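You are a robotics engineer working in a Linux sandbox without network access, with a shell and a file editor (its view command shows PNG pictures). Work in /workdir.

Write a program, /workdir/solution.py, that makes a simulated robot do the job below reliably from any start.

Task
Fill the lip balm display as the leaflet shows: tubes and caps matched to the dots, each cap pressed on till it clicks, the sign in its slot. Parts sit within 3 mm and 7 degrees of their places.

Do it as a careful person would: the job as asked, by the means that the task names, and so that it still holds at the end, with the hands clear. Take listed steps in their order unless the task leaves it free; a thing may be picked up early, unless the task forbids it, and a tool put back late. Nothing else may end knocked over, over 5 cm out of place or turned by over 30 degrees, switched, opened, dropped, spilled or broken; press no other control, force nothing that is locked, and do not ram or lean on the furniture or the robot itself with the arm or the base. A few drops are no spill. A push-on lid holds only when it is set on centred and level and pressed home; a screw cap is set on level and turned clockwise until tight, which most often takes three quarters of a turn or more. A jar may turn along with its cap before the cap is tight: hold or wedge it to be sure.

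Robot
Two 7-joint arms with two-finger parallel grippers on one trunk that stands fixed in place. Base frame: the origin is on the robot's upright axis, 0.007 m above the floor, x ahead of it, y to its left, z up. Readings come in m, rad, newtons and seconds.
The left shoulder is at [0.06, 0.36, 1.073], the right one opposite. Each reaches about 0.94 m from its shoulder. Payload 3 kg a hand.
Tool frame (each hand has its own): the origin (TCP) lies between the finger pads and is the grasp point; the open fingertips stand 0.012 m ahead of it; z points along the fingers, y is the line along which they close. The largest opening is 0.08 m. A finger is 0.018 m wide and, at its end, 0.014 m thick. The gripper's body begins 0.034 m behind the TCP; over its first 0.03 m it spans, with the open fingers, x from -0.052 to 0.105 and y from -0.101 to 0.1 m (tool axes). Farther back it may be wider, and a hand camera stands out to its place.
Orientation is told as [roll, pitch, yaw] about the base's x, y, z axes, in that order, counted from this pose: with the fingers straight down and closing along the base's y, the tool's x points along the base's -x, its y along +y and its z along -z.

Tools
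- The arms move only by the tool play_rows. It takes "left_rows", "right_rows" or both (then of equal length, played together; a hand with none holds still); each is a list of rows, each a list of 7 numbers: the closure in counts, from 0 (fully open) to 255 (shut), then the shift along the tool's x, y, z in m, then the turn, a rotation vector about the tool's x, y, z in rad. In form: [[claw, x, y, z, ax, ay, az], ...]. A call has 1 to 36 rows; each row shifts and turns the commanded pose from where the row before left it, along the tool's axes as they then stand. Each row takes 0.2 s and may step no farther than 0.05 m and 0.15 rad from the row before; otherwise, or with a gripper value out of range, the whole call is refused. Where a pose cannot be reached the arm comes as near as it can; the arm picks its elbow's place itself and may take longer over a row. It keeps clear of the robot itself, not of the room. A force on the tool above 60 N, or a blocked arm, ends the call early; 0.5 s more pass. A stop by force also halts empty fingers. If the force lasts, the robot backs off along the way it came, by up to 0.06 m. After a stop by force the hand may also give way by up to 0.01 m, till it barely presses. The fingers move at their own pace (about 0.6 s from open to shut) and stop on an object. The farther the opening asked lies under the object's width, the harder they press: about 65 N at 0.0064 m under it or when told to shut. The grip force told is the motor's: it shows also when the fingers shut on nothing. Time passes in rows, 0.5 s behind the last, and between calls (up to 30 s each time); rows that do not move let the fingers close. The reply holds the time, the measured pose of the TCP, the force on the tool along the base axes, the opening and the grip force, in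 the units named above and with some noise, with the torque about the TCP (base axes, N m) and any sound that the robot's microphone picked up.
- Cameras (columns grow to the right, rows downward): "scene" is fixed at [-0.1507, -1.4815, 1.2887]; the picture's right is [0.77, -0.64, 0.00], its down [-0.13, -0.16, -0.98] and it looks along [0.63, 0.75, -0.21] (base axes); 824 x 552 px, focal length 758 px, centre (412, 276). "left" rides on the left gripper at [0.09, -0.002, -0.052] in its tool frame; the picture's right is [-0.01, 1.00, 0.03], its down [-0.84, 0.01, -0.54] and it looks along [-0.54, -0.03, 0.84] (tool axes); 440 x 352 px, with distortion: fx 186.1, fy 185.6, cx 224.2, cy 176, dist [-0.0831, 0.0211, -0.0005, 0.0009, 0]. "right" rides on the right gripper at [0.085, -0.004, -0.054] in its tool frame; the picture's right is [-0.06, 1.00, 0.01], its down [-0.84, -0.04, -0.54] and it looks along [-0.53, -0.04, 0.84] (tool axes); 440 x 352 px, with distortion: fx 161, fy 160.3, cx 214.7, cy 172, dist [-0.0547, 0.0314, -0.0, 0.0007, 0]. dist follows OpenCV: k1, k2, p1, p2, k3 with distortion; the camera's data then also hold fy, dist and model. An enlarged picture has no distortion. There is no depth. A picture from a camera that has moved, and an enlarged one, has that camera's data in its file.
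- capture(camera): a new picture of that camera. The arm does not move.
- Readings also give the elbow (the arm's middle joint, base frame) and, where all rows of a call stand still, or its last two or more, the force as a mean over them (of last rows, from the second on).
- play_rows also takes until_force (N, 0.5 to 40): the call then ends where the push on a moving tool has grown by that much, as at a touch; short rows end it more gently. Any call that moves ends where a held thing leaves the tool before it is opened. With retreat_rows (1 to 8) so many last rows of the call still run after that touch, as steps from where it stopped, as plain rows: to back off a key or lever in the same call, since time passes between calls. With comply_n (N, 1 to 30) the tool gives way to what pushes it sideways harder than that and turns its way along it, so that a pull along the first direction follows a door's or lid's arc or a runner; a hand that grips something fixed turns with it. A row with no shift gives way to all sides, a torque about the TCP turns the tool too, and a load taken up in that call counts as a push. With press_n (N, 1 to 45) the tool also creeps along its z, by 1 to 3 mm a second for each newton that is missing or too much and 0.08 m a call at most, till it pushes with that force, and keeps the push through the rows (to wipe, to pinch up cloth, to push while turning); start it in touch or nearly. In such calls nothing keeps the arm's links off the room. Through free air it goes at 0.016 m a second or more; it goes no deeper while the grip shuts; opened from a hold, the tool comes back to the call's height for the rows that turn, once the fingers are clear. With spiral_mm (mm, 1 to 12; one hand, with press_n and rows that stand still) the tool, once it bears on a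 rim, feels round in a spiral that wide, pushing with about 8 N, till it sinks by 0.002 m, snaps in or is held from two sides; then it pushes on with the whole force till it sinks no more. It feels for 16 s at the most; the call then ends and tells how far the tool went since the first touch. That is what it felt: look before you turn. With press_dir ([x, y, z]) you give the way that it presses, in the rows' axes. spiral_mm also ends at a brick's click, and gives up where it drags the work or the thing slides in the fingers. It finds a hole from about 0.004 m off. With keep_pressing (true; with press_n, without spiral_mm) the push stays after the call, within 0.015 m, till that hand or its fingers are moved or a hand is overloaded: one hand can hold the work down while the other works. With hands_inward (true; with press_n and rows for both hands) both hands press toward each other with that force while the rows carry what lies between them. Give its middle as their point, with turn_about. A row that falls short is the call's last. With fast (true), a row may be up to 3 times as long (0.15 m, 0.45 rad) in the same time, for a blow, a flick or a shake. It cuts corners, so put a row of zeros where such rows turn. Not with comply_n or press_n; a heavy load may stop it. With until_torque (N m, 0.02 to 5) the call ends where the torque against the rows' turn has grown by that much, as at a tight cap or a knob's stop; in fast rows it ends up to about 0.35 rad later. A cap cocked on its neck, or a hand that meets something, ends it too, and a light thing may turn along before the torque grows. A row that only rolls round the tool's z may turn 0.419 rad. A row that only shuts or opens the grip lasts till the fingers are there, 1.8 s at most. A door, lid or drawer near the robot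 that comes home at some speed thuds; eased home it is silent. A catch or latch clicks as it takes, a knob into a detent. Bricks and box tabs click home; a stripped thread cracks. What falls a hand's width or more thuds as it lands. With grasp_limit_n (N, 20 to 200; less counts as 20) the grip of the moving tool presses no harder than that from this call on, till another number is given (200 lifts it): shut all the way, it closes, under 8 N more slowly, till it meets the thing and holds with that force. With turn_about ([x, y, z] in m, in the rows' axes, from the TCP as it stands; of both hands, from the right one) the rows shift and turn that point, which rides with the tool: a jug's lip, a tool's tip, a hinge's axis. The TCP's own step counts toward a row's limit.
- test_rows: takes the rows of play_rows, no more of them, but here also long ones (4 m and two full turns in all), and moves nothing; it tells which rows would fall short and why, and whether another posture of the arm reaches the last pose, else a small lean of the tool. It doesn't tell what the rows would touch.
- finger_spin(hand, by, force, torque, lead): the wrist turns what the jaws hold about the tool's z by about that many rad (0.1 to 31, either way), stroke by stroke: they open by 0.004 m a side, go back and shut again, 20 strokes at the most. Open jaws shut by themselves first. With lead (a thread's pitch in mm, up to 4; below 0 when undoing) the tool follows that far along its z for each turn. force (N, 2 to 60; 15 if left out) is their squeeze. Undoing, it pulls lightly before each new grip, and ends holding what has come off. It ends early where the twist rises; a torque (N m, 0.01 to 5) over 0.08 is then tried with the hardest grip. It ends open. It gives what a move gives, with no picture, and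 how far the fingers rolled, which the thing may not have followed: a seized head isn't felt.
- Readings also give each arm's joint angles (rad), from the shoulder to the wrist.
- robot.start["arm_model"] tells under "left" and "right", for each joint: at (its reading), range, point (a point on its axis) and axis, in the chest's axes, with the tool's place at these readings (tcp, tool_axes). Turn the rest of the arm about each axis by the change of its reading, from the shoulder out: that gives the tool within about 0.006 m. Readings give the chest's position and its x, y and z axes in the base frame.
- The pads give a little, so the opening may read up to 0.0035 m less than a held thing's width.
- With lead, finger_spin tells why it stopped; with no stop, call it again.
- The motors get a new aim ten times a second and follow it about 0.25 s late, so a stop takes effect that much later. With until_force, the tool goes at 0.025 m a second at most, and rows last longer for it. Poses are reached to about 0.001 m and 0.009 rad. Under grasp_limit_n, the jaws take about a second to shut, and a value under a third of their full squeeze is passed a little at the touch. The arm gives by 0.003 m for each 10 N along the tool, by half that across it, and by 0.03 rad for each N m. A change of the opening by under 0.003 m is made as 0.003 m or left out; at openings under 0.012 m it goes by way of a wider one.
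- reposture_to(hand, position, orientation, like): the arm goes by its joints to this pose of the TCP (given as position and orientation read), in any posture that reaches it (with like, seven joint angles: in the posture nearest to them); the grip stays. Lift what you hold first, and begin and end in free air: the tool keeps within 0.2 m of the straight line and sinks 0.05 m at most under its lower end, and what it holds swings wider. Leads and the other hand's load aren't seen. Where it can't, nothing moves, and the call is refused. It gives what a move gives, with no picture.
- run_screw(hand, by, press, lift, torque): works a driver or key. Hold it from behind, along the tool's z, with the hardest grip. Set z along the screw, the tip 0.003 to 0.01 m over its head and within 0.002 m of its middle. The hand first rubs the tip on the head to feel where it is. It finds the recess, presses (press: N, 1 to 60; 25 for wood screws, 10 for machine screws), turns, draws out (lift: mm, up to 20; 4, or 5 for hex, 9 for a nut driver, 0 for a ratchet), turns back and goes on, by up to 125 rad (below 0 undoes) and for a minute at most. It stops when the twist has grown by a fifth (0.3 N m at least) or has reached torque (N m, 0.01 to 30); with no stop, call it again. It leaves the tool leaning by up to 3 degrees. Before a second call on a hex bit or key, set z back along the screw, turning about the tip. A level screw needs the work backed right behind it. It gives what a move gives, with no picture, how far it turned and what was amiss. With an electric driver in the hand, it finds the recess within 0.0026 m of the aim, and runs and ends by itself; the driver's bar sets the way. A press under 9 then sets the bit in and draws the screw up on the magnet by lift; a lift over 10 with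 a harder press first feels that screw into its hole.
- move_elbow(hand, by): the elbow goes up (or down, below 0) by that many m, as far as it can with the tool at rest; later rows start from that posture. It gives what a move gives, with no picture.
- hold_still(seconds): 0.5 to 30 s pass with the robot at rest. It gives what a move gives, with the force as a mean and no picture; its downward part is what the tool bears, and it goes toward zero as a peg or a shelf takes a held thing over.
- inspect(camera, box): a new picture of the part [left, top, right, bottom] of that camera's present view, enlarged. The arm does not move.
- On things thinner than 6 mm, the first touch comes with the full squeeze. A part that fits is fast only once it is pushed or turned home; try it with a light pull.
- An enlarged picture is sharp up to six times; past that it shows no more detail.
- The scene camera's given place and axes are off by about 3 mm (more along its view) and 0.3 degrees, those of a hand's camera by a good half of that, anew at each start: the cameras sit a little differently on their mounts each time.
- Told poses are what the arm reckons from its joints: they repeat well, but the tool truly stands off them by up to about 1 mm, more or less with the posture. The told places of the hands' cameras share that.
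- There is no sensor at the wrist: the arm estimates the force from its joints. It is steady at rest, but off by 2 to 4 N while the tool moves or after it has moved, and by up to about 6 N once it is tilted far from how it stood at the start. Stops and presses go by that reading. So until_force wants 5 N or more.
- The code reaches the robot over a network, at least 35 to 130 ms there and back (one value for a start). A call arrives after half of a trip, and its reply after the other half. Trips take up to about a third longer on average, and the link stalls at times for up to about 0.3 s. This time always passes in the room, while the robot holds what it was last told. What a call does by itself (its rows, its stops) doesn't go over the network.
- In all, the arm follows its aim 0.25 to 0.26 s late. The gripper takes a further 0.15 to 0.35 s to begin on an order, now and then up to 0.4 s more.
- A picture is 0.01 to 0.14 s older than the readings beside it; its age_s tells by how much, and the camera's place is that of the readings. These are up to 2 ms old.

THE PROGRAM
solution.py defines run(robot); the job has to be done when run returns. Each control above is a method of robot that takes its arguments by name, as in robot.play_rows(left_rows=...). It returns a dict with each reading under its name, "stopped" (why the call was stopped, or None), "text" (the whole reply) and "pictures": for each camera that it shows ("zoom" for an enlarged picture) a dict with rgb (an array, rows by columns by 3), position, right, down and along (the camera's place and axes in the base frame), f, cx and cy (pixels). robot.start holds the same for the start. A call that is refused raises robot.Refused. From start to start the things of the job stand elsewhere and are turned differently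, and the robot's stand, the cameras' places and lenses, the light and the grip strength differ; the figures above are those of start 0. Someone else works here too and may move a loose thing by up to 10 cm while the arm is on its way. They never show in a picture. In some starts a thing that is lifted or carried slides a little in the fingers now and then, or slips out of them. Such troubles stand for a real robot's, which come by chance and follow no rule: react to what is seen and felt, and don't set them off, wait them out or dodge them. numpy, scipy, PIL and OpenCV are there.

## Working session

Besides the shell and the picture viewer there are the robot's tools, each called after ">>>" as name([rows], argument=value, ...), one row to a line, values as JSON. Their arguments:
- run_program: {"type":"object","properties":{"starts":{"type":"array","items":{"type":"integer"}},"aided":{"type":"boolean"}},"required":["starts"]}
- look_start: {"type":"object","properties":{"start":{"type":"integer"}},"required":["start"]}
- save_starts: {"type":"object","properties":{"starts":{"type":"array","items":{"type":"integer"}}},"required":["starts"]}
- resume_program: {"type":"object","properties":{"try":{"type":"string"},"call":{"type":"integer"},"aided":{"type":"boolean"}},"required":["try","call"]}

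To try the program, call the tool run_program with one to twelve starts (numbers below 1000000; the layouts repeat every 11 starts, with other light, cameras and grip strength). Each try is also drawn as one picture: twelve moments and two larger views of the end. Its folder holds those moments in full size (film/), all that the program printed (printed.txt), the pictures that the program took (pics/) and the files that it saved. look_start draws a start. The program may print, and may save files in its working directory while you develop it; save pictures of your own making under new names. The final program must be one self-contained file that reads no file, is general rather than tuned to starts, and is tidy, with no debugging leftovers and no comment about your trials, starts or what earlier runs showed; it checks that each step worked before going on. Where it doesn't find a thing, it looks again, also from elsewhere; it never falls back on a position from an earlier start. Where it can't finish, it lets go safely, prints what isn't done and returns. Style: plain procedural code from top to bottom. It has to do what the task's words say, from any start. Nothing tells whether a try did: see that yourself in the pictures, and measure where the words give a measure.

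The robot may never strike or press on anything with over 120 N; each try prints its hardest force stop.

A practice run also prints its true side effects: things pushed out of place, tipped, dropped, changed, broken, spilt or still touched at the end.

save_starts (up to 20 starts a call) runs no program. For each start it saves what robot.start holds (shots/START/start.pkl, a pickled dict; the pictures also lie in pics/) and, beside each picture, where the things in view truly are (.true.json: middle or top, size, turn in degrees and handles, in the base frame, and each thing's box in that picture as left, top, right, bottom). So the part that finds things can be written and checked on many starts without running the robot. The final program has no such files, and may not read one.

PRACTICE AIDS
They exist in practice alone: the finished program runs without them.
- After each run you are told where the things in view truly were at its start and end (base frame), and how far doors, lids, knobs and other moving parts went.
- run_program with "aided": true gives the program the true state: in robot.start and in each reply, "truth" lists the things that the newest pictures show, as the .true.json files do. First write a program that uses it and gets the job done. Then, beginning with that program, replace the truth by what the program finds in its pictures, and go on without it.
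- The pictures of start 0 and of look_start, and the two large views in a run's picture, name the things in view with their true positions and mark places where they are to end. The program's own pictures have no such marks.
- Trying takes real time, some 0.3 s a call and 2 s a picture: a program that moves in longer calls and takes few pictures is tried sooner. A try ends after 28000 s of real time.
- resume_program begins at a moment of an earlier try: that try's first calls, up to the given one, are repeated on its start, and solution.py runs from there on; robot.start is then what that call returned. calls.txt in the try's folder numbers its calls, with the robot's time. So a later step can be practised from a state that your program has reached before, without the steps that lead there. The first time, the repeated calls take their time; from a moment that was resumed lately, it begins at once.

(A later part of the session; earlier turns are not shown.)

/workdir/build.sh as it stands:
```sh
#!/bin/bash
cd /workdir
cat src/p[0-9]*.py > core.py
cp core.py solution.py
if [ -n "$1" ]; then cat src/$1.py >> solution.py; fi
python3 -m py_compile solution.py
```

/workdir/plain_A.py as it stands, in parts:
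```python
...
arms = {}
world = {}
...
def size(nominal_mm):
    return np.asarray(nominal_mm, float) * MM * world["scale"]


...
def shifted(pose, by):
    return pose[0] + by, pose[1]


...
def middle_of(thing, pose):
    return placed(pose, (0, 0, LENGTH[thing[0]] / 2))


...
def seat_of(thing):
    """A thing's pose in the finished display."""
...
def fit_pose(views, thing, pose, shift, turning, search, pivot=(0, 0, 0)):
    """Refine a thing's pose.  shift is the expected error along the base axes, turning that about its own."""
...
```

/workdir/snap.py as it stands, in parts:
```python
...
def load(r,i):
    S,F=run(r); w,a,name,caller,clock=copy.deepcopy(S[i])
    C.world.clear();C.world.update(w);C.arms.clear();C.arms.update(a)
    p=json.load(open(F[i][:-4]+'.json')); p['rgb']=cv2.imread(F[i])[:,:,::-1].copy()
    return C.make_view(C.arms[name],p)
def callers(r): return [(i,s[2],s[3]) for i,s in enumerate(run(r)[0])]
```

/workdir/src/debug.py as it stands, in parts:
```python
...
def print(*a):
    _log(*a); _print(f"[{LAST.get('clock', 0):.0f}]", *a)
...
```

View /workdir/v/last_046.png

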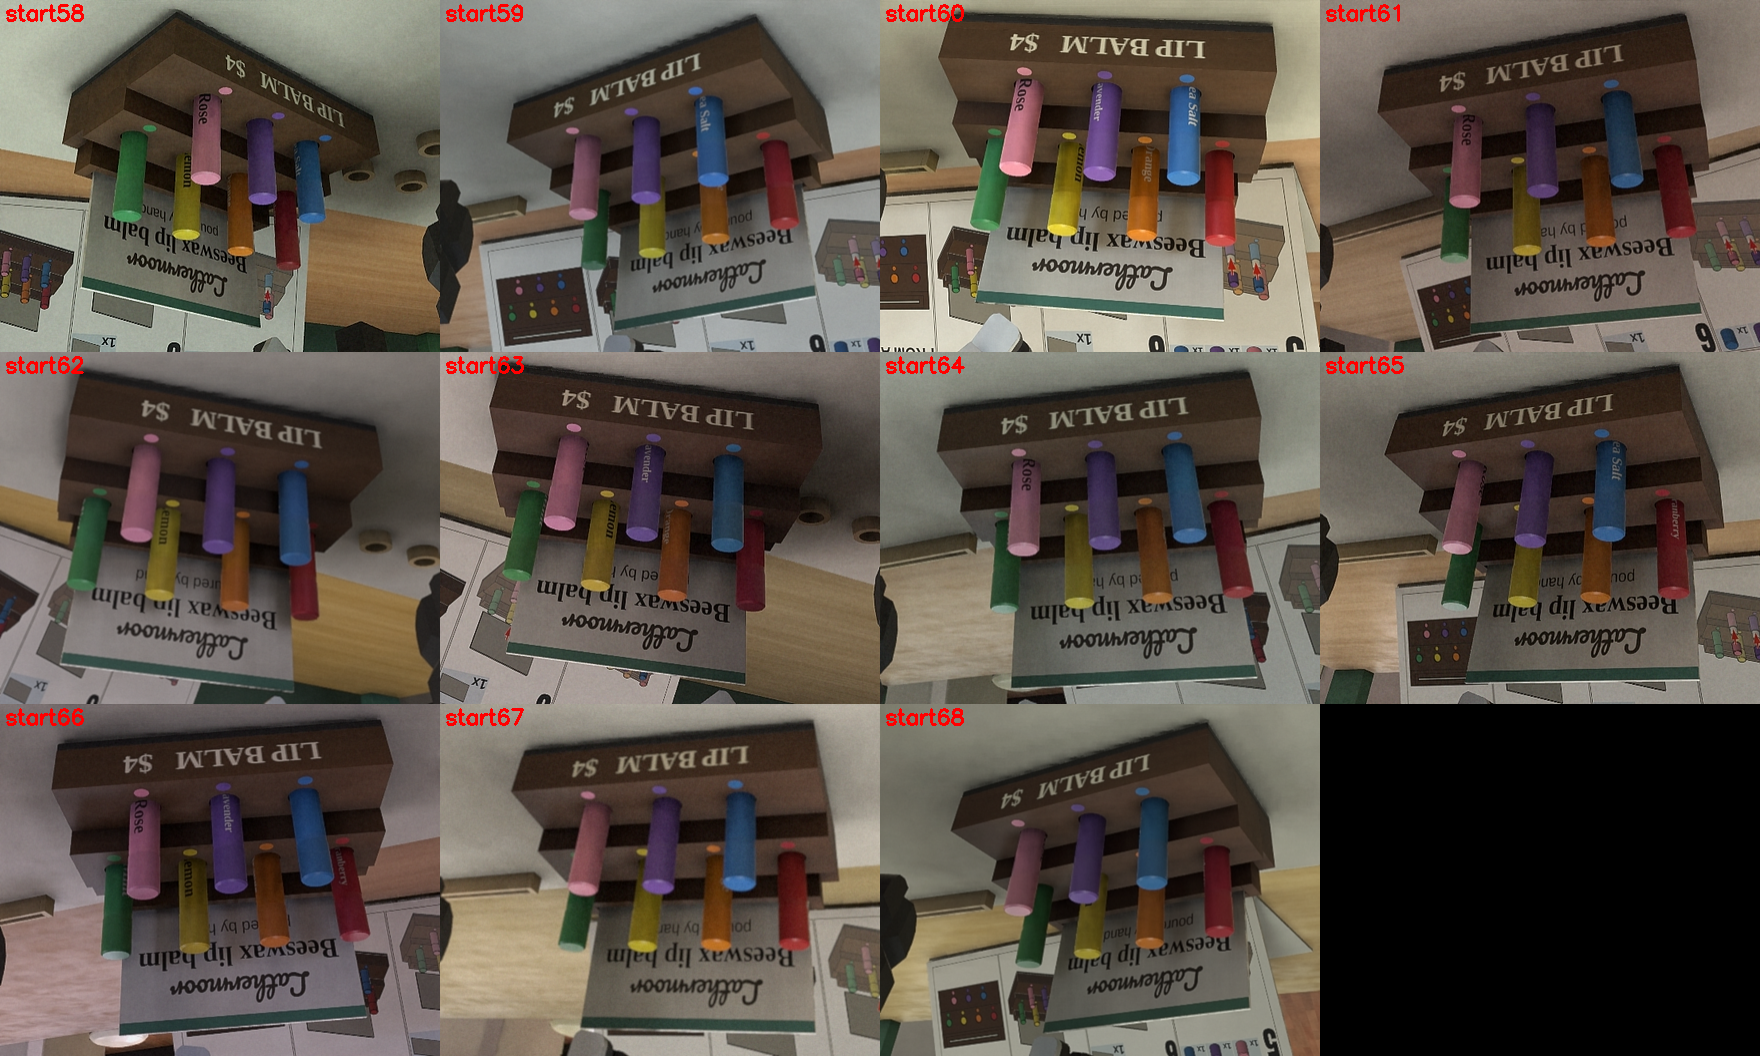

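```bash
cd /workdir && cat > troublepics.py <<'EOF'
import sys,glob,cv2,numpy as np
run=sys.argv[1]
ims=[]
for d in sorted(glob.glob(f'runs/{run}_start*'),key=lambda s:int(s.split('start')[1])):
    calls=[l.split() for l in open(d+'/calls.txt')]
    pics=sorted(glob.glob(d+'/pics/*zoom*.png'),key=lambda s:int(s.split('/')[-1].split('_')[0]))
    ins=[i for i,c in enumerate(calls) if c[3]=='inspect']
    assert len(ins)==len(pics),(len(ins),len(pics))
    S=set(ins)
    triple=[any(all(j+k in S for k in range(3)) for j in (i-2,i-1,i)) for i in ins]
    for n in range(15,len(ins)):
        if triple[n] and not triple[n-1]:
            for m in (n-2,n-1):
                im=cv2.resize(cv2.imread(pics[m]),(330,264)); cv2.putText(im,f"{d.split('start')[1]} #{m} c{ins[m]+1} {calls[ins[m]][1]}s",(5,20),0,0.6,(0,0,255),2); ims.append(im)
            print(d,n-1,pics[n-1],calls[ins[n-1]])
while len(ims)%6: ims.append(np.zeros_like(ims[0]))
cv2.imwrite(f'v/trouble_{run}.png',np.vstack([np.hstack(ims[i:i+6]) for i in range(0,len(ims),6)]))
EOF
python3 troublepics.py 046
```

```text
runs/046_start61 39 runs/046_start61/pics/148_zoom.png ['124', '194.7', 's', 'inspect']
runs/046_start61 58 runs/046_start61/pics/205_zoom.png ['174', '281.3', 's', 'inspect']
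runs/046_start61 71 runs/046_start61/pics/228_zoom.png ['195', '317.6', 's', 'inspect']
runs/046_start62 53 runs/046_start62/pics/208_zoom.png ['176', '249.8', 's', 'inspect']
runs/046_start63 46 runs/046_start63/pics/187_zoom.png ['156', '248.6', 's', 'inspect']
runs/046_start64 20 runs/046_start64/pics/056_zoom.png ['46', '65.2', 's', 'inspect']
runs/046_start65 39 runs/046_start65/pics/145_zoom.png ['121', '174.6', 's', 'inspect']
runs/046_start65 52 runs/046_start65/pics/169_zoom.png ['142', '206.5', 's', 'inspect']
runs/046_start66 93 runs/046_start66/pics/366_zoom.png ['324', '466.9', 's', 'inspect']
runs/046_start67 53 runs/046_start67/pics/220_zoom.png ['188', '289.4', 's', 'inspect']
runs/046_start68 57 runs/046_start68/pics/233_zoom.png ['201', '290.1', 's', 'inspect']
runs/046_start68 71 runs/046_start68/pics/259_zoom.png ['225', '326.5', 's', 'inspect']
```

View /workdir/v/trouble_046.png

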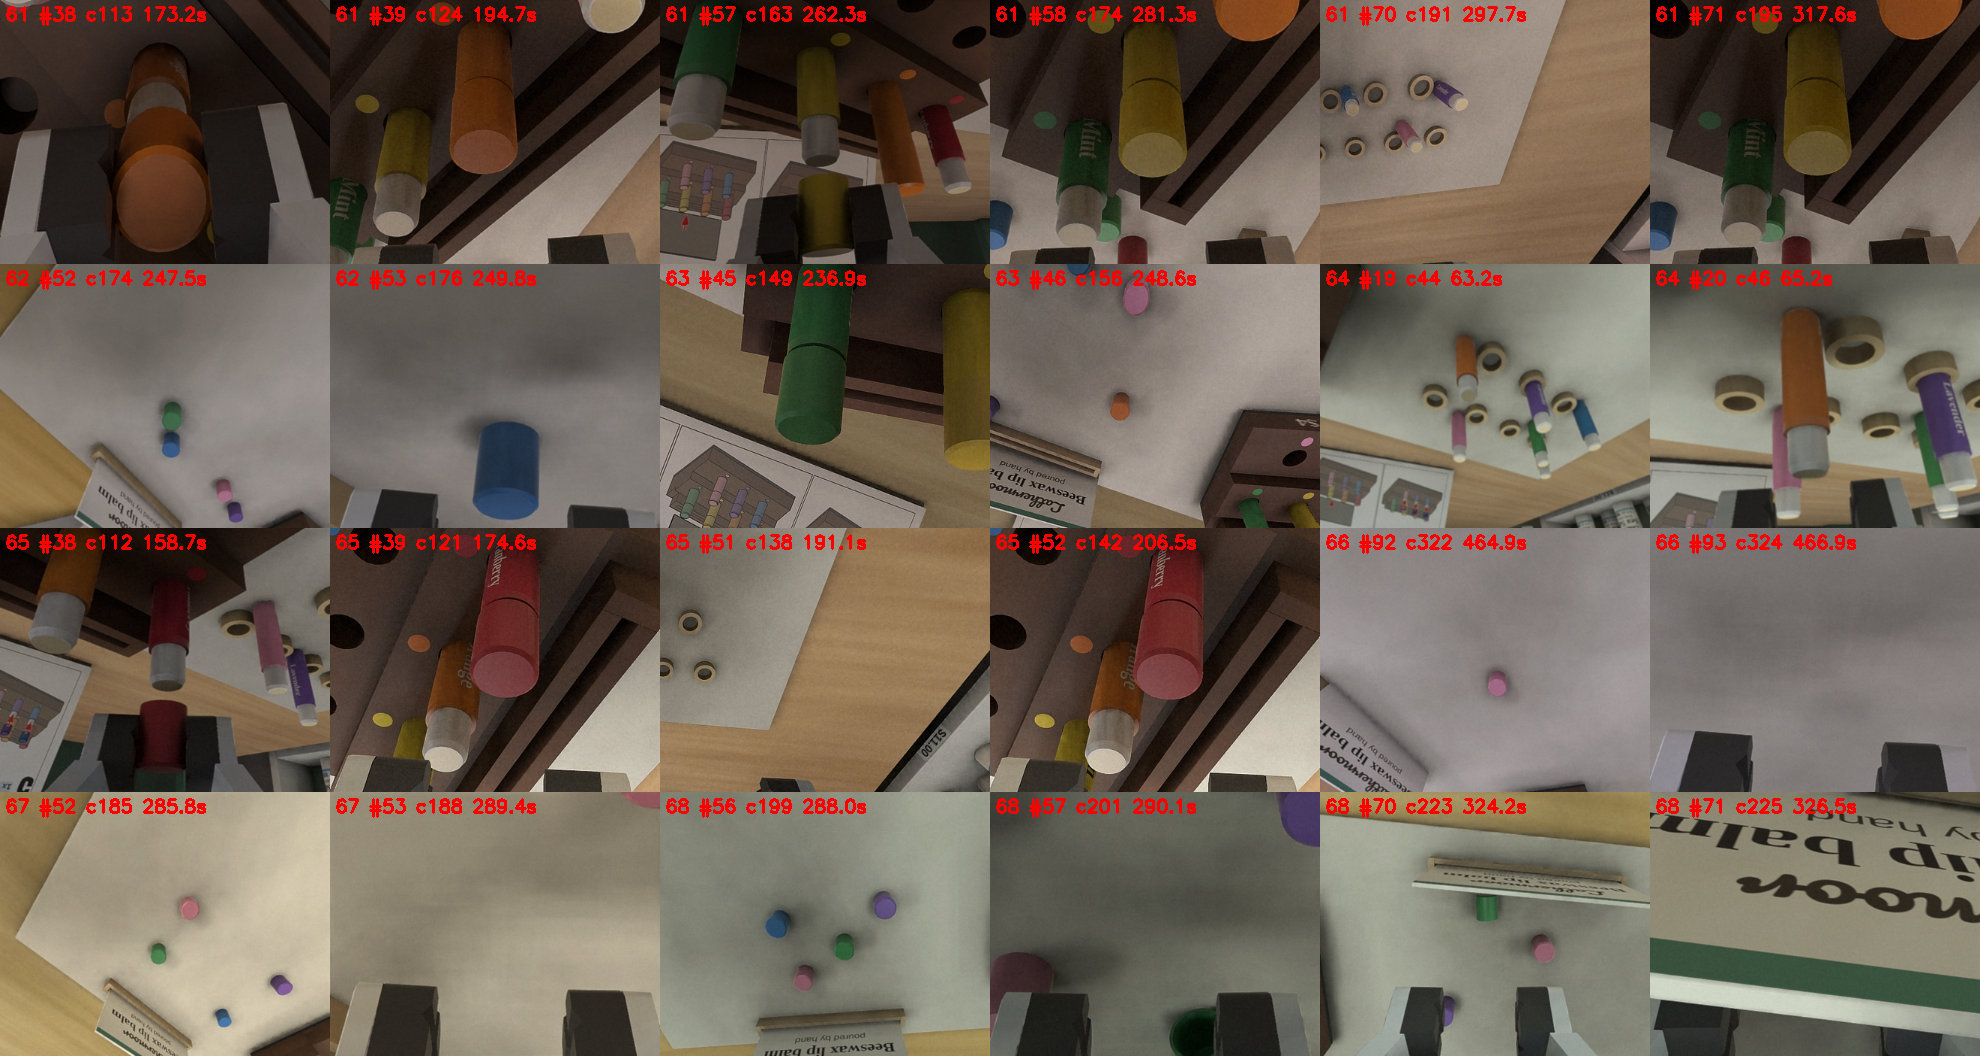

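```bash
cd /workdir; cat snap.py; ./build.sh debug
```

```text
"""load(run, i): restore world/arms at picture i of a debug run and return its view."""
import pickle,glob,json,copy,numpy as np,cv2,core as C
from off import draw,grid
np.set_printoptions(precision=2,suppress=True,linewidth=190)
_c={}
def run(r):
    d=(glob.glob(f'runs/{r}') or glob.glob(f'runs/{r}*'))[0]
    if d not in _c: _c[d]=pickle.load(open(d+'/snaps.pkl','rb')),sorted(glob.glob(d+'/pics/*_zoom.png'),key=lambda f:int(f.split('/')[-1].split('_')[0]))
    return _c[d]
def load(r,i):
    S,F=run(r); w,a,name,caller,clock=copy.deepcopy(S[i])
    C.world.clear();C.world.update(w);C.arms.clear();C.arms.update(a)
    p=json.load(open(F[i][:-4]+'.json')); p['rgb']=cv2.imread(F[i])[:,:,::-1].copy()
    return C.make_view(C.arms[name],p)
def callers(r): return [(i,s[2],s[3]) for i,s in enumerate(run(r)[0])]
```

>>> run_program(starts=[61,65,59,68], aided=true)

```text
start 61: the program ran to its end; ended at 804 s after 495 calls; force stops 0; side effects: none; picture: runs/047_start61/film.png
truly, at the start (base frame, m): lip balm display stand middle [0.785, 0.104, 0.767], turned -103.0 degrees; open lip balm tube middle [0.808, 0.308, 0.77], turned -42.0 degrees; open lip balm tube middle [0.805, 0.412, 0.77], turned 148.0 degrees; open lip balm tube middle [0.729, 0.369, 0.77], turned 146.0 degrees; open lip balm tube middle [0.801, 0.278, 0.77], turned -171.0 degrees; open lip balm tube middle [0.73, 0.318, 0.77], turned -125.0 degrees; open lip balm tube middle [0.734, 0.42, 0.77], turned -43.0 degrees; open lip balm tube middle [0.775, 0.385, 0.77], turned 174.0 degrees; header sign middle [0.887, -0.112, 0.781], turned 93.0 degrees; lip balm cap middle [0.825, -0.069, 0.748], turned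 -64.0 degrees; lip balm cap middle [0.753, -0.18, 0.748], turned -54.0 degrees; lip balm cap middle [0.779, -0.103, 0.748], turned 154.0 degrees; lip balm cap middle [0.803, -0.04, 0.748], turned 104.0 degrees; lip balm cap middle [0.751, -0.061, 0.748], turned 144.0 degrees; lip balm cap middle [0.812, -0.178, 0.748], turned -101.0 degrees; lip balm cap middle [0.806, -0.125, 0.748], turned -167.0 degrees
truly, at the end (base frame, m): lip balm display stand middle [0.785, 0.104, 0.767], turned -103.0 degrees; open lip balm tube middle [0.808, 0.164, 0.796], turned 18.0 degrees; open lip balm tube middle [0.799, 0.123, 0.796], turned 78.0 degrees; open lip balm tube middle [0.789, 0.081, 0.796], turned 95.0 degrees; open lip balm tube middle [0.78, 0.04, 0.796], turned 179.0 degrees; open lip balm tube middle [0.763, 0.154, 0.781], turned 94.0 degrees; open lip balm tube middle [0.753, 0.112, 0.781], turned 6.0 degrees; open lip balm tube middle [0.743, 0.071, 0.781], turned -125.0 degrees; header sign middle [0.83, 0.093, 0.821], turned 77.0 degrees; lip balm cap middle [0.808, 0.164, 0.823], turned 70.0 degrees; lip balm cap middle [0.799, 0.123, 0.823], turned 53.0 degrees; lip balm cap middle [0.789, 0.081, 0.823], turned -165.0 degrees; lip balm cap middle [0.78, 0.04, 0.823], turned 123.0 degrees; lip balm cap middle [0.763, 0.154, 0.808], turned 125.0 degrees; lip balm cap middle [0.753, 0.112, 0.808], turned -131.0 degrees; lip balm cap middle [0.743, 0.071, 0.808], turned 175.0 degrees
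[195] Trouble: the orange cap is not seen in its place
[285] Trouble: the yellow cap is not seen in its place
[322] Trouble: the yellow cap is not seen in its place
[804] The display is filled.

start 65: the program ran to its end; ended at 584 s after 395 calls; force stops 0; side effects: none; picture: runs/047_start65/film.png
truly, at the start (base frame, m): lip balm display stand middle [0.777, 0.019, 0.777], turned -93.0 degrees; open lip balm tube middle [0.769, 0.311, 0.779], turned -154.0 degrees; open lip balm tube middle [0.834, 0.335, 0.779], turned 172.0 degrees; open lip balm tube middle [0.822, 0.212, 0.779], turned 94.0 degrees; open lip balm tube middle [0.746, 0.257, 0.779], turned -43.0 degrees; open lip balm tube middle [0.744, 0.222, 0.779], turned -17.0 degrees; open lip balm tube middle [0.831, 0.26, 0.779], turned -1.0 degrees; open lip balm tube middle [0.806, 0.181, 0.779], turned -158.0 degrees; header sign middle [0.897, -0.224, 0.791], turned 91.0 degrees; lip balm cap middle [0.802, -0.211, 0.757], turned 132.0 degrees; lip balm cap middle [0.738, -0.256, 0.757], turned -71.0 degrees; lip balm cap middle [0.802, -0.267, 0.757], turned 45.0 degrees; lip balm cap middle [0.733, -0.165, 0.757], turned 13.0 degrees; lip balm cap middle [0.808, -0.296, 0.757], turned 85.0 degrees; lip balm cap middle [0.801, -0.166, 0.757], turned -36.0 degrees; lip balm cap middle [0.747, -0.214, 0.757], turned -36.0 degrees
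truly, at the end (base frame, m): lip balm display stand middle [0.777, 0.019, 0.777], turned -93.0 degrees; open lip balm tube middle [0.791, 0.083, 0.806], turned -124.0 degrees; open lip balm tube middle [0.789, 0.041, 0.806], turned 172.0 degrees; open lip balm tube middle [0.787, -0.002, 0.806], turned 134.0 degrees; open lip balm tube middle [0.784, -0.046, 0.806], turned -33.0 degrees; open lip balm tube middle [0.746, 0.065, 0.791], turned -137.0 degrees; open lip balm tube middle [0.744, 0.021, 0.791], turned 69.0 degrees; open lip balm tube middle [0.742, -0.022, 0.791], turned 163.0 degrees; header sign middle [0.823, 0.017, 0.832], turned 87.0 degrees; lip balm cap middle [0.791, 0.083, 0.834], turned 121.0 degrees; lip balm cap middle [0.789, 0.041, 0.834], turned -81.0 degrees; lip balm cap middle [0.787, -0.002, 0.834], turned 136.0 degrees; lip balm cap middle [0.784, -0.046, 0.834], turned 3.0 degrees; lip balm cap middle [0.746, 0.065, 0.819], turned 64.0 degrees; lip balm cap middle [0.744, 0.021, 0.819], turned -45.0 degrees; lip balm cap middle [0.742, -0.022, 0.819], turned -66.0 degrees
[584] The display is filled.

start 59: the program ran to its end; ended at 625 s after 423 calls; force stops 0; side effects: none; picture: runs/047_start59/film.png
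truly, at the start (base frame, m): lip balm display stand middle [0.789, -0.06, 0.768], turned -88.0 degrees; open lip balm tube middle [0.775, 0.137, 0.77], turned 13.0 degrees; open lip balm tube middle [0.836, 0.194, 0.77], turned -87.0 degrees; open lip balm tube middle [0.835, 0.127, 0.77], turned 104.0 degrees; open lip balm tube middle [0.791, 0.223, 0.77], turned 121.0 degrees; open lip balm tube middle [0.826, 0.099, 0.77], turned -141.0 degrees; open lip balm tube middle [0.846, 0.242, 0.77], turned 126.0 degrees; open lip balm tube middle [0.747, 0.11, 0.77], turned 33.0 degrees; header sign middle [0.851, -0.303, 0.781], turned 84.0 degrees; lip balm cap middle [0.784, -0.277, 0.75], turned 54.0 degrees; lip balm cap middle [0.774, -0.344, 0.75], turned -77.0 degrees; lip balm cap middle [0.73, -0.301, 0.75], turned -96.0 degrees; lip balm cap middle [0.737, -0.223, 0.75], turned -64.0 degrees; lip balm cap middle [0.724, -0.357, 0.75], turned 82.0 degrees; lip balm cap middle [0.783, -0.385, 0.75], turned 115.0 degrees; lip balm cap middle [0.807, -0.226, 0.75], turned 74.0 degrees
truly, at the end (base frame, m): lip balm display stand middle [0.789, -0.06, 0.768], turned -88.0 degrees; open lip balm tube middle [0.796, 0.002, 0.795], turned -18.0 degrees; open lip balm tube middle [0.798, -0.039, 0.795], turned -144.0 degrees; open lip balm tube middle [0.8, -0.079, 0.795], turned 144.0 degrees; open lip balm tube middle [0.801, -0.12, 0.795], turned 141.0 degrees; open lip balm tube middle [0.756, -0.02, 0.781], turned -92.0 degrees; open lip balm tube middle [0.758, -0.06, 0.781], turned 115.0 degrees; open lip balm tube middle [0.76, -0.102, 0.781], turned 43.0 degrees; header sign middle [0.831, -0.058, 0.819], turned 92.0 degrees; lip balm cap middle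 [0.796, 0.002, 0.821], turned 80.0 degrees; lip balm cap middle [0.798, -0.039, 0.821], turned 6.0 degrees; lip balm cap middle [0.8, -0.079, 0.821], turned -96.0 degrees; lip balm cap middle [0.801, -0.12, 0.821], turned -64.0 degrees; lip balm cap middle [0.756, -0.02, 0.807], turned 32.0 degrees; lip balm cap middle [0.758, -0.06, 0.807], turned 116.0 degrees; lip balm cap middle [0.76, -0.102, 0.807], turned 104.0 degrees
[625] The display is filled.

start 68: the program ran to its end; ended at 587 s after 399 calls; force stops 0; side effects: none; picture: runs/047_start68/film.png
truly, at the start (base frame, m): lip balm display stand middle [0.781, -0.065, 0.779], turned -86.0 degrees; open lip balm tube middle [0.83, 0.206, 0.781], turned 36.0 degrees; open lip balm tube middle [0.777, 0.201, 0.781], turned 22.0 degrees; open lip balm tube middle [0.752, 0.128, 0.781], turned -92.0 degrees; open lip balm tube middle [0.762, 0.245, 0.781], turned 90.0 degrees; open lip balm tube middle [0.836, 0.166, 0.781], turned -56.0 degrees; open lip balm tube middle [0.872, 0.232, 0.781], turned 47.0 degrees; open lip balm tube middle [0.841, 0.095, 0.781], turned 68.0 degrees; header sign middle [0.871, -0.317, 0.793], turned 85.0 degrees; lip balm cap middle [0.804, -0.244, 0.759], turned -143.0 degrees; lip balm cap middle [0.784, -0.379, 0.759], turned 60.0 degrees; lip balm cap middle [0.734, -0.29, 0.759], turned 77.0 degrees; lip balm cap middle [0.79, -0.289, 0.759], turned 2.0 degrees; lip balm cap middle [0.762, -0.337, 0.759], turned 62.0 degrees; lip balm cap middle [0.76, -0.252, 0.759], turned 116.0 degrees; lip balm cap middle [0.814, -0.33, 0.759], turned -159.0 degrees
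truly, at the end (base frame, m): lip balm display stand middle [0.781, -0.065, 0.779], turned -86.0 degrees; open lip balm tube middle [0.787, 0.0, 0.808], turned -24.0 degrees; open lip balm tube middle [0.79, -0.044, 0.808], turned 32.0 degrees; open lip balm tube middle [0.792, -0.087, 0.808], turned -92.0 degrees; open lip balm tube middle [0.795, -0.13, 0.808], turned 40.0 degrees; open lip balm tube middle [0.745, -0.024, 0.793], turned -16.0 degrees; open lip balm tube middle [0.748, -0.067, 0.793], turned 37.0 degrees; open lip balm tube middle [0.751, -0.111, 0.793], turned 148.0 degrees; header sign middle [0.826, -0.062, 0.834], turned 94.0 degrees; lip balm cap middle [0.787, 0.0, 0.836], turned -103.0 degrees; lip balm cap middle [0.79, -0.044, 0.836], turned 130.0 degrees; lip balm cap middle [0.792, -0.087, 0.836], turned 136.0 degrees; lip balm cap middle [0.795, -0.13, 0.836], turned 74.0 degrees; lip balm cap middle [0.745, -0.024, 0.821], turned 32.0 degrees; lip balm cap middle [0.748, -0.067, 0.821], turned 109.0 degrees; lip balm cap middle [0.751, -0.111, 0.821], turned -139.0 degrees
[587] The display is filled.
```

```bash
cd /workdir && cp plain_A.py solution.py && cat > t_ms.py <<'EOF'
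from snap import *
import sys
for r in ['047_start61','047_start65']:
    for i,n,c in callers(r):
        if 'confirm_seated' in c:
            v=load(r,i)
            caps=[t for t in C.world['done'] if t[0]=='cap' and t not in C.world['clicked']]
            if 'press_cap' not in c and not caps: continue
            if not caps: continue
            th=caps[0]
            start=C.shifted(C.seat_of(th),C.size(C.CAP_PROUD)*C.UP)
            pose,share=C.fit_pose([v],th,start,(0.6e-3,0.6e-3,2e-3),(0.02,0.02,0),0.005)
            off=C.middle_of(th,pose)-C.middle_of(th,C.seat_of(th))
            T=pickle.load(open(f'runs/{r}/truths.pkl','rb'))[i]
            T=T['things'] if isinstance(T,dict) else T
            m=C.middle_of(th,pose)
            t=min([t for t in T if 'cap' in t['name']],key=lambda t:np.linalg.norm(m-t['centre']))
            print(r,i,n,th,f'{share:.2f}',off*1e3,'err',(m-t['centre'])*1e3,'seat err',(C.middle_of(th,C.seat_of(th))-t['centre'])*1e3, C.arms[n]['camera_shift']*1e3)
for r in ['047_start61','047_start65','047_start59','047_start68']:
    T=pickle.load(open(f'runs/{r}/truths.pkl','rb'))[-1]
    T=T['things'] if isinstance(T,dict) else T
    for t in T:
        if 'sign' in t['name'] or 'stand' in t['name']: print(t)
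    load(r,-1); print(C.world['scale'])
EOF
python3 t_ms.py
```

```text
047_start61 39 left ('cap', 'orange') 0.00 [-1.12 -0.49  0.4 ] err [ 0.46 -0.1   0.26] seat err [ 1.59  0.39 -0.15] [-1.05  1.2  -0.23]
047_start61 52 left ('cap', 'orange') 0.42 [ 1.22  0.96 -0.23] err [-0.28  0.4  -0.73] seat err [-1.5  -0.56 -0.5 ] [-1.05  1.2  -0.23]
047_start61 58 left ('cap', 'yellow') 0.00 [0.22 0.17 0.93] err [-0.56 -0.75 -0.3 ] seat err [-0.78 -0.93 -1.23] [-1.05  1.2  -0.23]
047_start61 71 left ('cap', 'yellow') 0.00 [0.68 0.27 0.87] err [-0.64 -0.84 -0.4 ] seat err [-1.32 -1.11 -1.27] [-1.05  1.2  -0.23]
047_start61 84 left ('cap', 'yellow') 0.00 [0.76 0.33 0.82] err [-0.81 -0.59  0.06] seat err [-1.56 -0.92 -0.76] [-1.05  1.2  -0.23]
047_start61 94 left ('cap', 'red') 0.66 [0.08 0.67 1.29] err [-0.8   1.07  0.7 ] seat err [-0.89  0.4  -0.59] [-1.05  1.2  -0.23]
047_start61 100 right ('cap', 'green') 0.68 [-0.61 -0.01  1.07] err [-0.66 -0.76  0.28] seat err [-0.05 -0.75 -0.78] [-1.66  1.1   3.83]
047_start61 121 left ('cap', 'blue') 0.58 [1.4  0.98 1.47] err [-0.15  0.06  0.52] seat err [-1.54 -0.92 -0.95] [-1.05  1.2  -0.23]
047_start61 127 right ('cap', 'purple') 0.74 [-0.27 -0.23  1.38] err [-0.32 -0.44  0.67] seat err [-0.05 -0.2  -0.71] [-1.66  1.1   3.83]
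047_start61 133 right ('cap', 'pink') 0.71 [-0.5  -0.04  1.5 ] err [-0.78 -0.65  1.17] seat err [-0.27 -0.61 -0.33] [-1.66  1.1   3.83]
047_start65 39 left ('cap', 'red') 0.39 [0.69 0.5  0.96] err [0.09 0.96 0.05] seat err [-0.6   0.46 -0.91] [-0.96 -0.57 -1.83]
047_start65 45 right ('cap', 'orange') 0.71 [-0.3  -0.1   1.69] err [-1.27 -0.17  0.81] seat err [-0.96 -0.08 -0.88] [ 0.66  1.21 -0.67]
047_start65 51 right ('cap', 'yellow') 0.71 [-0.42 -0.02  2.02] err [-1.67 -0.85  1.08] seat err [-1.25 -0.83 -0.93] [ 0.66  1.21 -0.67]
047_start65 57 right ('cap', 'green') 0.47 [-0.39  0.64  1.37] err [-0.56 -0.69  0.54] seat err [-0.17 -1.33 -0.83] [ 0.66  1.21 -0.67]
047_start65 78 right ('cap', 'blue') 0.71 [-0.37 -0.34  1.73] err [-1.5  -0.2   0.71] seat err [-1.13  0.14 -1.02] [ 0.66  1.21 -0.67]
047_start65 84 right ('cap', 'purple') 0.71 [-0.12 -0.5   2.07] err [-0.78 -1.06  1.2 ] seat err [-0.67 -0.56 -0.87] [ 0.66  1.21 -0.67]
047_start65 90 right ('cap', 'pink') 0.68 [ 0.35 -0.58  1.81] err [-0.68 -1.47  1.37] seat err [-1.03 -0.89 -0.44] [ 0.66  1.21 -0.67]
{'name': 'lip balm display stand', 'centre': [0.785, 0.104, 0.767], 'size': [0.174, 0.116, 0.057], 'yaw': -103.0, 'tilt': 0, 'foot_top_z': [0.739, 0.796]}
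{'name': 'header sign', 'centre': [0.83, 0.093, 0.821], 'size': [0.135, 0.002, 0.085], 'yaw': 77.0, 'tilt': 0, 'foot_top_z': [0.778, 0.863]}
0.9614431125307606
{'name': 'lip balm display stand', 'centre': [0.777, 0.019, 0.777], 'size': [0.179, 0.119, 0.059], 'yaw': -93.0, 'tilt': 0, 'foot_top_z': [0.748, 0.806]}
{'name': 'header sign', 'centre': [0.823, 0.017, 0.832], 'size': [0.139, 0.002, 0.087], 'yaw': 87.0, 'tilt': 3, 'foot_top_z': [0.788, 0.875]}
0.991817751369739
{'name': 'lip balm display stand', 'centre': [0.789, -0.06, 0.768], 'size': [0.166, 0.111, 0.054], 'yaw': -88.0, 'tilt': 0, 'foot_top_z': [0.741, 0.795]}
{'name': 'header sign', 'centre': [0.831, -0.058, 0.819], 'size': [0.129, 0.002, 0.081], 'yaw': 92.0, 'tilt': 4, 'foot_top_z': [0.778, 0.86]}
0.9231908059050558
{'name': 'lip balm display stand', 'centre': [0.781, -0.065, 0.779], 'size': [0.179, 0.119, 0.059], 'yaw': -86.0, 'tilt': 0, 'foot_top_z': [0.749, 0.808]}
{'name': 'header sign', 'centre': [0.826, -0.062, 0.834], 'size': [0.139, 0.002, 0.087], 'yaw': 94.0, 'tilt': 4, 'foot_top_z': [0.79, 0.877]}
0.9931810879249598
```

```bash
cd /workdir && cat > t_signoff.py <<'EOF'
import glob,pickle,numpy as np
np.set_printoptions(precision=2,suppress=True)
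H=np.array([(10,66),(10,22),(10,-22),(10,-66),(-34,44),(-34,0),(-34,-44)],float)
rows=[]
for f in sorted(glob.glob('runs/*/truths.pkl')):
    try: T=pickle.load(open(f,'rb'))[-1]
    except Exception: continue
    if not T: continue
    T=T['things'] if isinstance(T,dict) else T
    sg=[t for t in T if 'sign' in t['name']]; st=[t for t in T if 'stand' in t['name']]
    if not sg or not st: continue
    sg,st=sg[0],st[0]
    k=np.mean([st['size'][0]/0.18,sg['size'][0]/0.14]); a=np.radians(st['yaw']+90)
    R=np.array([[np.cos(a),-np.sin(a)],[np.sin(a),np.cos(a)]])
    d=(np.array(sg['centre'])-st['centre'])*1e3
    loc=d[:2]@R
    if abs(loc[0]-48*k)>8 or abs(d[2]-55.5*k)>3: continue
    # refine the stand frame from tubes and caps
    P=[np.array(t['centre'][:2])*1e3 for t in T if 'tube' in t['name'] or 'cap' in t['name']]
    c=np.array(st['centre'][:2])*1e3
    pairs=[(h*k,p) for p in P for h in H if np.linalg.norm(c+R@h*k-p)<3]+[(np.zeros(2),c)]
    if len(pairs)>8:
        A,B=(np.array(x) for x in zip(*pairs)); za,zb=A@[1,1j],B@[1,1j]
        w=np.sum((zb-zb.mean())*np.conj(za-za.mean())); w/=abs(w); o=zb.mean()-w*za.mean()
        z=(np.array(sg['centre'][:2])@[1e3,1e3j]-o)/w; loc2=np.array([z.real-48*k,z.imag])
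    else: loc2=np.array([np.nan]*2)
    rows.append((sg['tilt'],loc[0]-48*k,loc[1],*loc2,k))
    print(f.split('/')[1],sg['tilt'],f'k={k:.3f}',np.array([loc[0]-48*k,loc[1],d[2]-55.5*k]),loc2,f'{np.linalg.norm(loc2):.2f}')
r=np.array(rows)
for t in sorted(set(r[:,0])):
    for s in (-1,1):
        m=(r[:,0]==t)&(np.sign(r[:,1])==s)
        if m.any(): print(t,s,m.sum(),np.nanmean(r[m,1:],axis=0),np.nanstd(r[m,1:],axis=0))
EOF
python3 t_signoff.py 2>/dev/null
```

```text
011_start1 1 k=0.944 [0.1  0.32 0.63] [nan nan] nan
011_start6 4 k=0.965 [-2.2  -0.07  0.42] [nan nan] nan
013_start1 0 k=0.944 [ 0.6  -0.25  0.63] [nan nan] nan
014_start1 4 k=0.944 [-2.87 -0.1   0.63] [nan nan] nan
014_start3 4 k=0.922 [-2.05  0.22 -0.16] [nan nan] nan
014_start7 0 k=0.978 [-0.11 -1.58 -0.29] [nan nan] nan
017_start10 3 k=0.994 [-1.6  -0.59 -0.15] [nan nan] nan
017_start19 0 k=0.922 [ 0.34 -1.05  0.84] [nan nan] nan
020_start3 0 k=0.922 [ 0.14 -0.27 -0.16] [ 0.41 -0.25] 0.48
020_start6 4 k=0.965 [-2.2  -0.07  0.42] [-2.65 -0.65] 2.73
020_start8 1 k=0.922 [-0.6  -0.69  0.84] [-0.94 -0.4 ] 1.02
022_start22 0 k=0.972 [-0.04 -0.58  0.06] [-0.29 -0.18] 0.34
022_start23 4 k=0.944 [-2.87 -0.1   0.63] [-2.79 -0.74] 2.89
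022_start24 4 k=0.994 [-2.65 -0.36 -0.15] [-2.34 -0.91] 2.51
022_start25 4 k=0.922 [-2.05 -0.52 -0.16] [-2.35  0.01] 2.35
022_start26 4 k=0.922 [-2.2   0.53 -0.16] [-2.36  0.06] 2.36
022_start29 4 k=0.978 [-3.03 -0.9  -0.29] [-3.03 -0.66] 3.10
022_start30 0 k=0.922 [-0.6  -0.69  0.84] [-0.86 -0.38] 0.94
022_start31 4 k=0.959 [-2.36  0.8   0.77] [-2.61  0.4 ] 2.64
025_start21 4 k=0.994 [-2.65  0.36 -0.15] [nan nan] nan
025_start25 4 k=0.922 [-2.05 -0.52 -0.16] [nan nan] nan
025_start28 4 k=0.965 [-2.42  0.9   0.42] [nan nan] nan
025_start29 4 k=0.978 [-2.57 -0.5  -0.29] [nan nan] nan
025_start30 0 k=0.922 [-0.6  -0.69  0.84] [nan nan] nan
026_start25 4 k=0.922 [-2.27  0.45 -0.16] [nan nan] nan
026_start29 4 k=0.978 [-2.57 -0.5  -0.29] [nan nan] nan
027_start24 4 k=0.994 [-2.53  0.85 -0.15] [-2.32  1.1 ] 2.57
027_start27 0 k=0.937 [ 0.54 -0.98 -0.02] [ 0.05 -1.1 ] 1.10
027_start31 0 k=0.959 [-0.16  0.43  0.77] [-0.25  0.07] 0.25
027_start32 4 k=0.994 [-2.65  0.36 -0.15] [-3.35 -0.47] 3.38
027_start33 4 k=0.972 [ 2.19 -0.76  0.06] [ 1.76 -0.45] 1.82
027_start34 4 k=0.944 [-1.74 -0.95  0.63] [-2.39 -0.69] 2.49
027_start36 4 k=0.922 [-2.05  0.22 -0.16] [-2.58  0.11] 2.58
028_start37 4 k=0.922 [-2.17  1.53 -0.16] [-2.34  0.62] 2.42
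028_start38 0 k=0.937 [ 0.23 -0.03 -0.02] [-0.48 -0.45] 0.66
028_start39 0 k=0.965 [-0.25  0.38  0.42] [-0.02 -0.35] 0.35
028_start40 0 k=0.978 [ 0.12 -0.6  -0.29] [-0.37 -1.26] 1.32
028_start41 2 k=0.922 [-2.1   0.96  0.84] [-2.01  1.26] 2.37
028_start42 0 k=0.959 [ 0.13 -0.52  0.77] [-0.05 -1.03] 1.04
028_start43 4 k=0.994 [-2.6  -0.64 -0.15] [-3.18 -1.16] 3.39
028_start44 0 k=0.972 [-0.41  0.35  0.06] [-0.12 -0.04] 0.13
028_start45 0 k=0.944 [ 0.24 -0.67  0.63] [-0.35 -0.87] 0.94
028_start46 4 k=0.994 [-2.6  -0.15 -0.15] [-3.09 -0.47] 3.12
031_start48 4 k=0.922 [-2.2   0.53 -0.16] [-2.5  -0.27] 2.52
031_start49 0 k=0.937 [ 0.23 -0.03 -0.02] [ 0.32 -0.5 ] 0.60
031_start50 2 k=0.965 [-1.22  0.15  0.42] [-1.05  0.56] 1.19
031_start55 0 k=0.972 [-0.04 -0.58  0.06] [-0.49 -0.47] 0.67
038_start49 4 k=0.937 [-1.99  1.06 -0.02] [-2.19  0.38] 2.22
041_start55 0 k=0.972 [-0.05 -1.39  0.06] [-0.33 -1.44] 1.47
042_start35 4 k=0.994 [-2.67 -1.14 -0.15] [-2.98 -0.86] 3.11
045_start28 4 k=0.965 [-2.22  1.47  0.42] [-2.54  1.65] 3.03
047_start59 4 k=0.922 [-2.2   0.53 -0.16] [-2.64 -0.39] 2.67
047_start61 0 k=0.965 [-0.02 -0.6   0.42] [ 0.31 -0.78] 0.84
047_start65 3 k=0.994 [-1.65  0.41 -0.15] [-2.36 -0.16] 2.37
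047_start68 4 k=0.994 [-2.6  -0.15 -0.15] [-2.89  0.89] 3.03
0.0 -1 10 [-0.23 -0.5  -0.26 -0.44  0.96] [0.22 0.66 0.32 0.45 0.02]
0.0 1 9 [ 0.28 -0.49 -0.07 -0.78  0.94] [0.17 0.35 0.32 0.35 0.02]
1.0 -1 1 [-0.6  -0.69 -0.94 -0.4   0.92] [0. 0. 0. 0. 0.]
1.0 1 1 [0.1  0.32  nan  nan 0.94] [ 0.  0. nan nan  0.]
2.0 -1 2 [-1.66  0.56 -1.53  0.91  0.94] [0.44 0.4  0.48 0.35 0.02]
3.0 -1 2 [-1.63 -0.09 -2.36 -0.16  0.99] [0.03 0.5  0.   0.   0.  ]
4.0 -1 29 [-2.39  0.11 -2.66 -0.1   0.96] [0.3  0.68 0.32 0.73 0.03]
4.0 1 1 [ 2.19 -0.76  1.76 -0.45  0.97] [0. 0. 0. 0. 0.]
```

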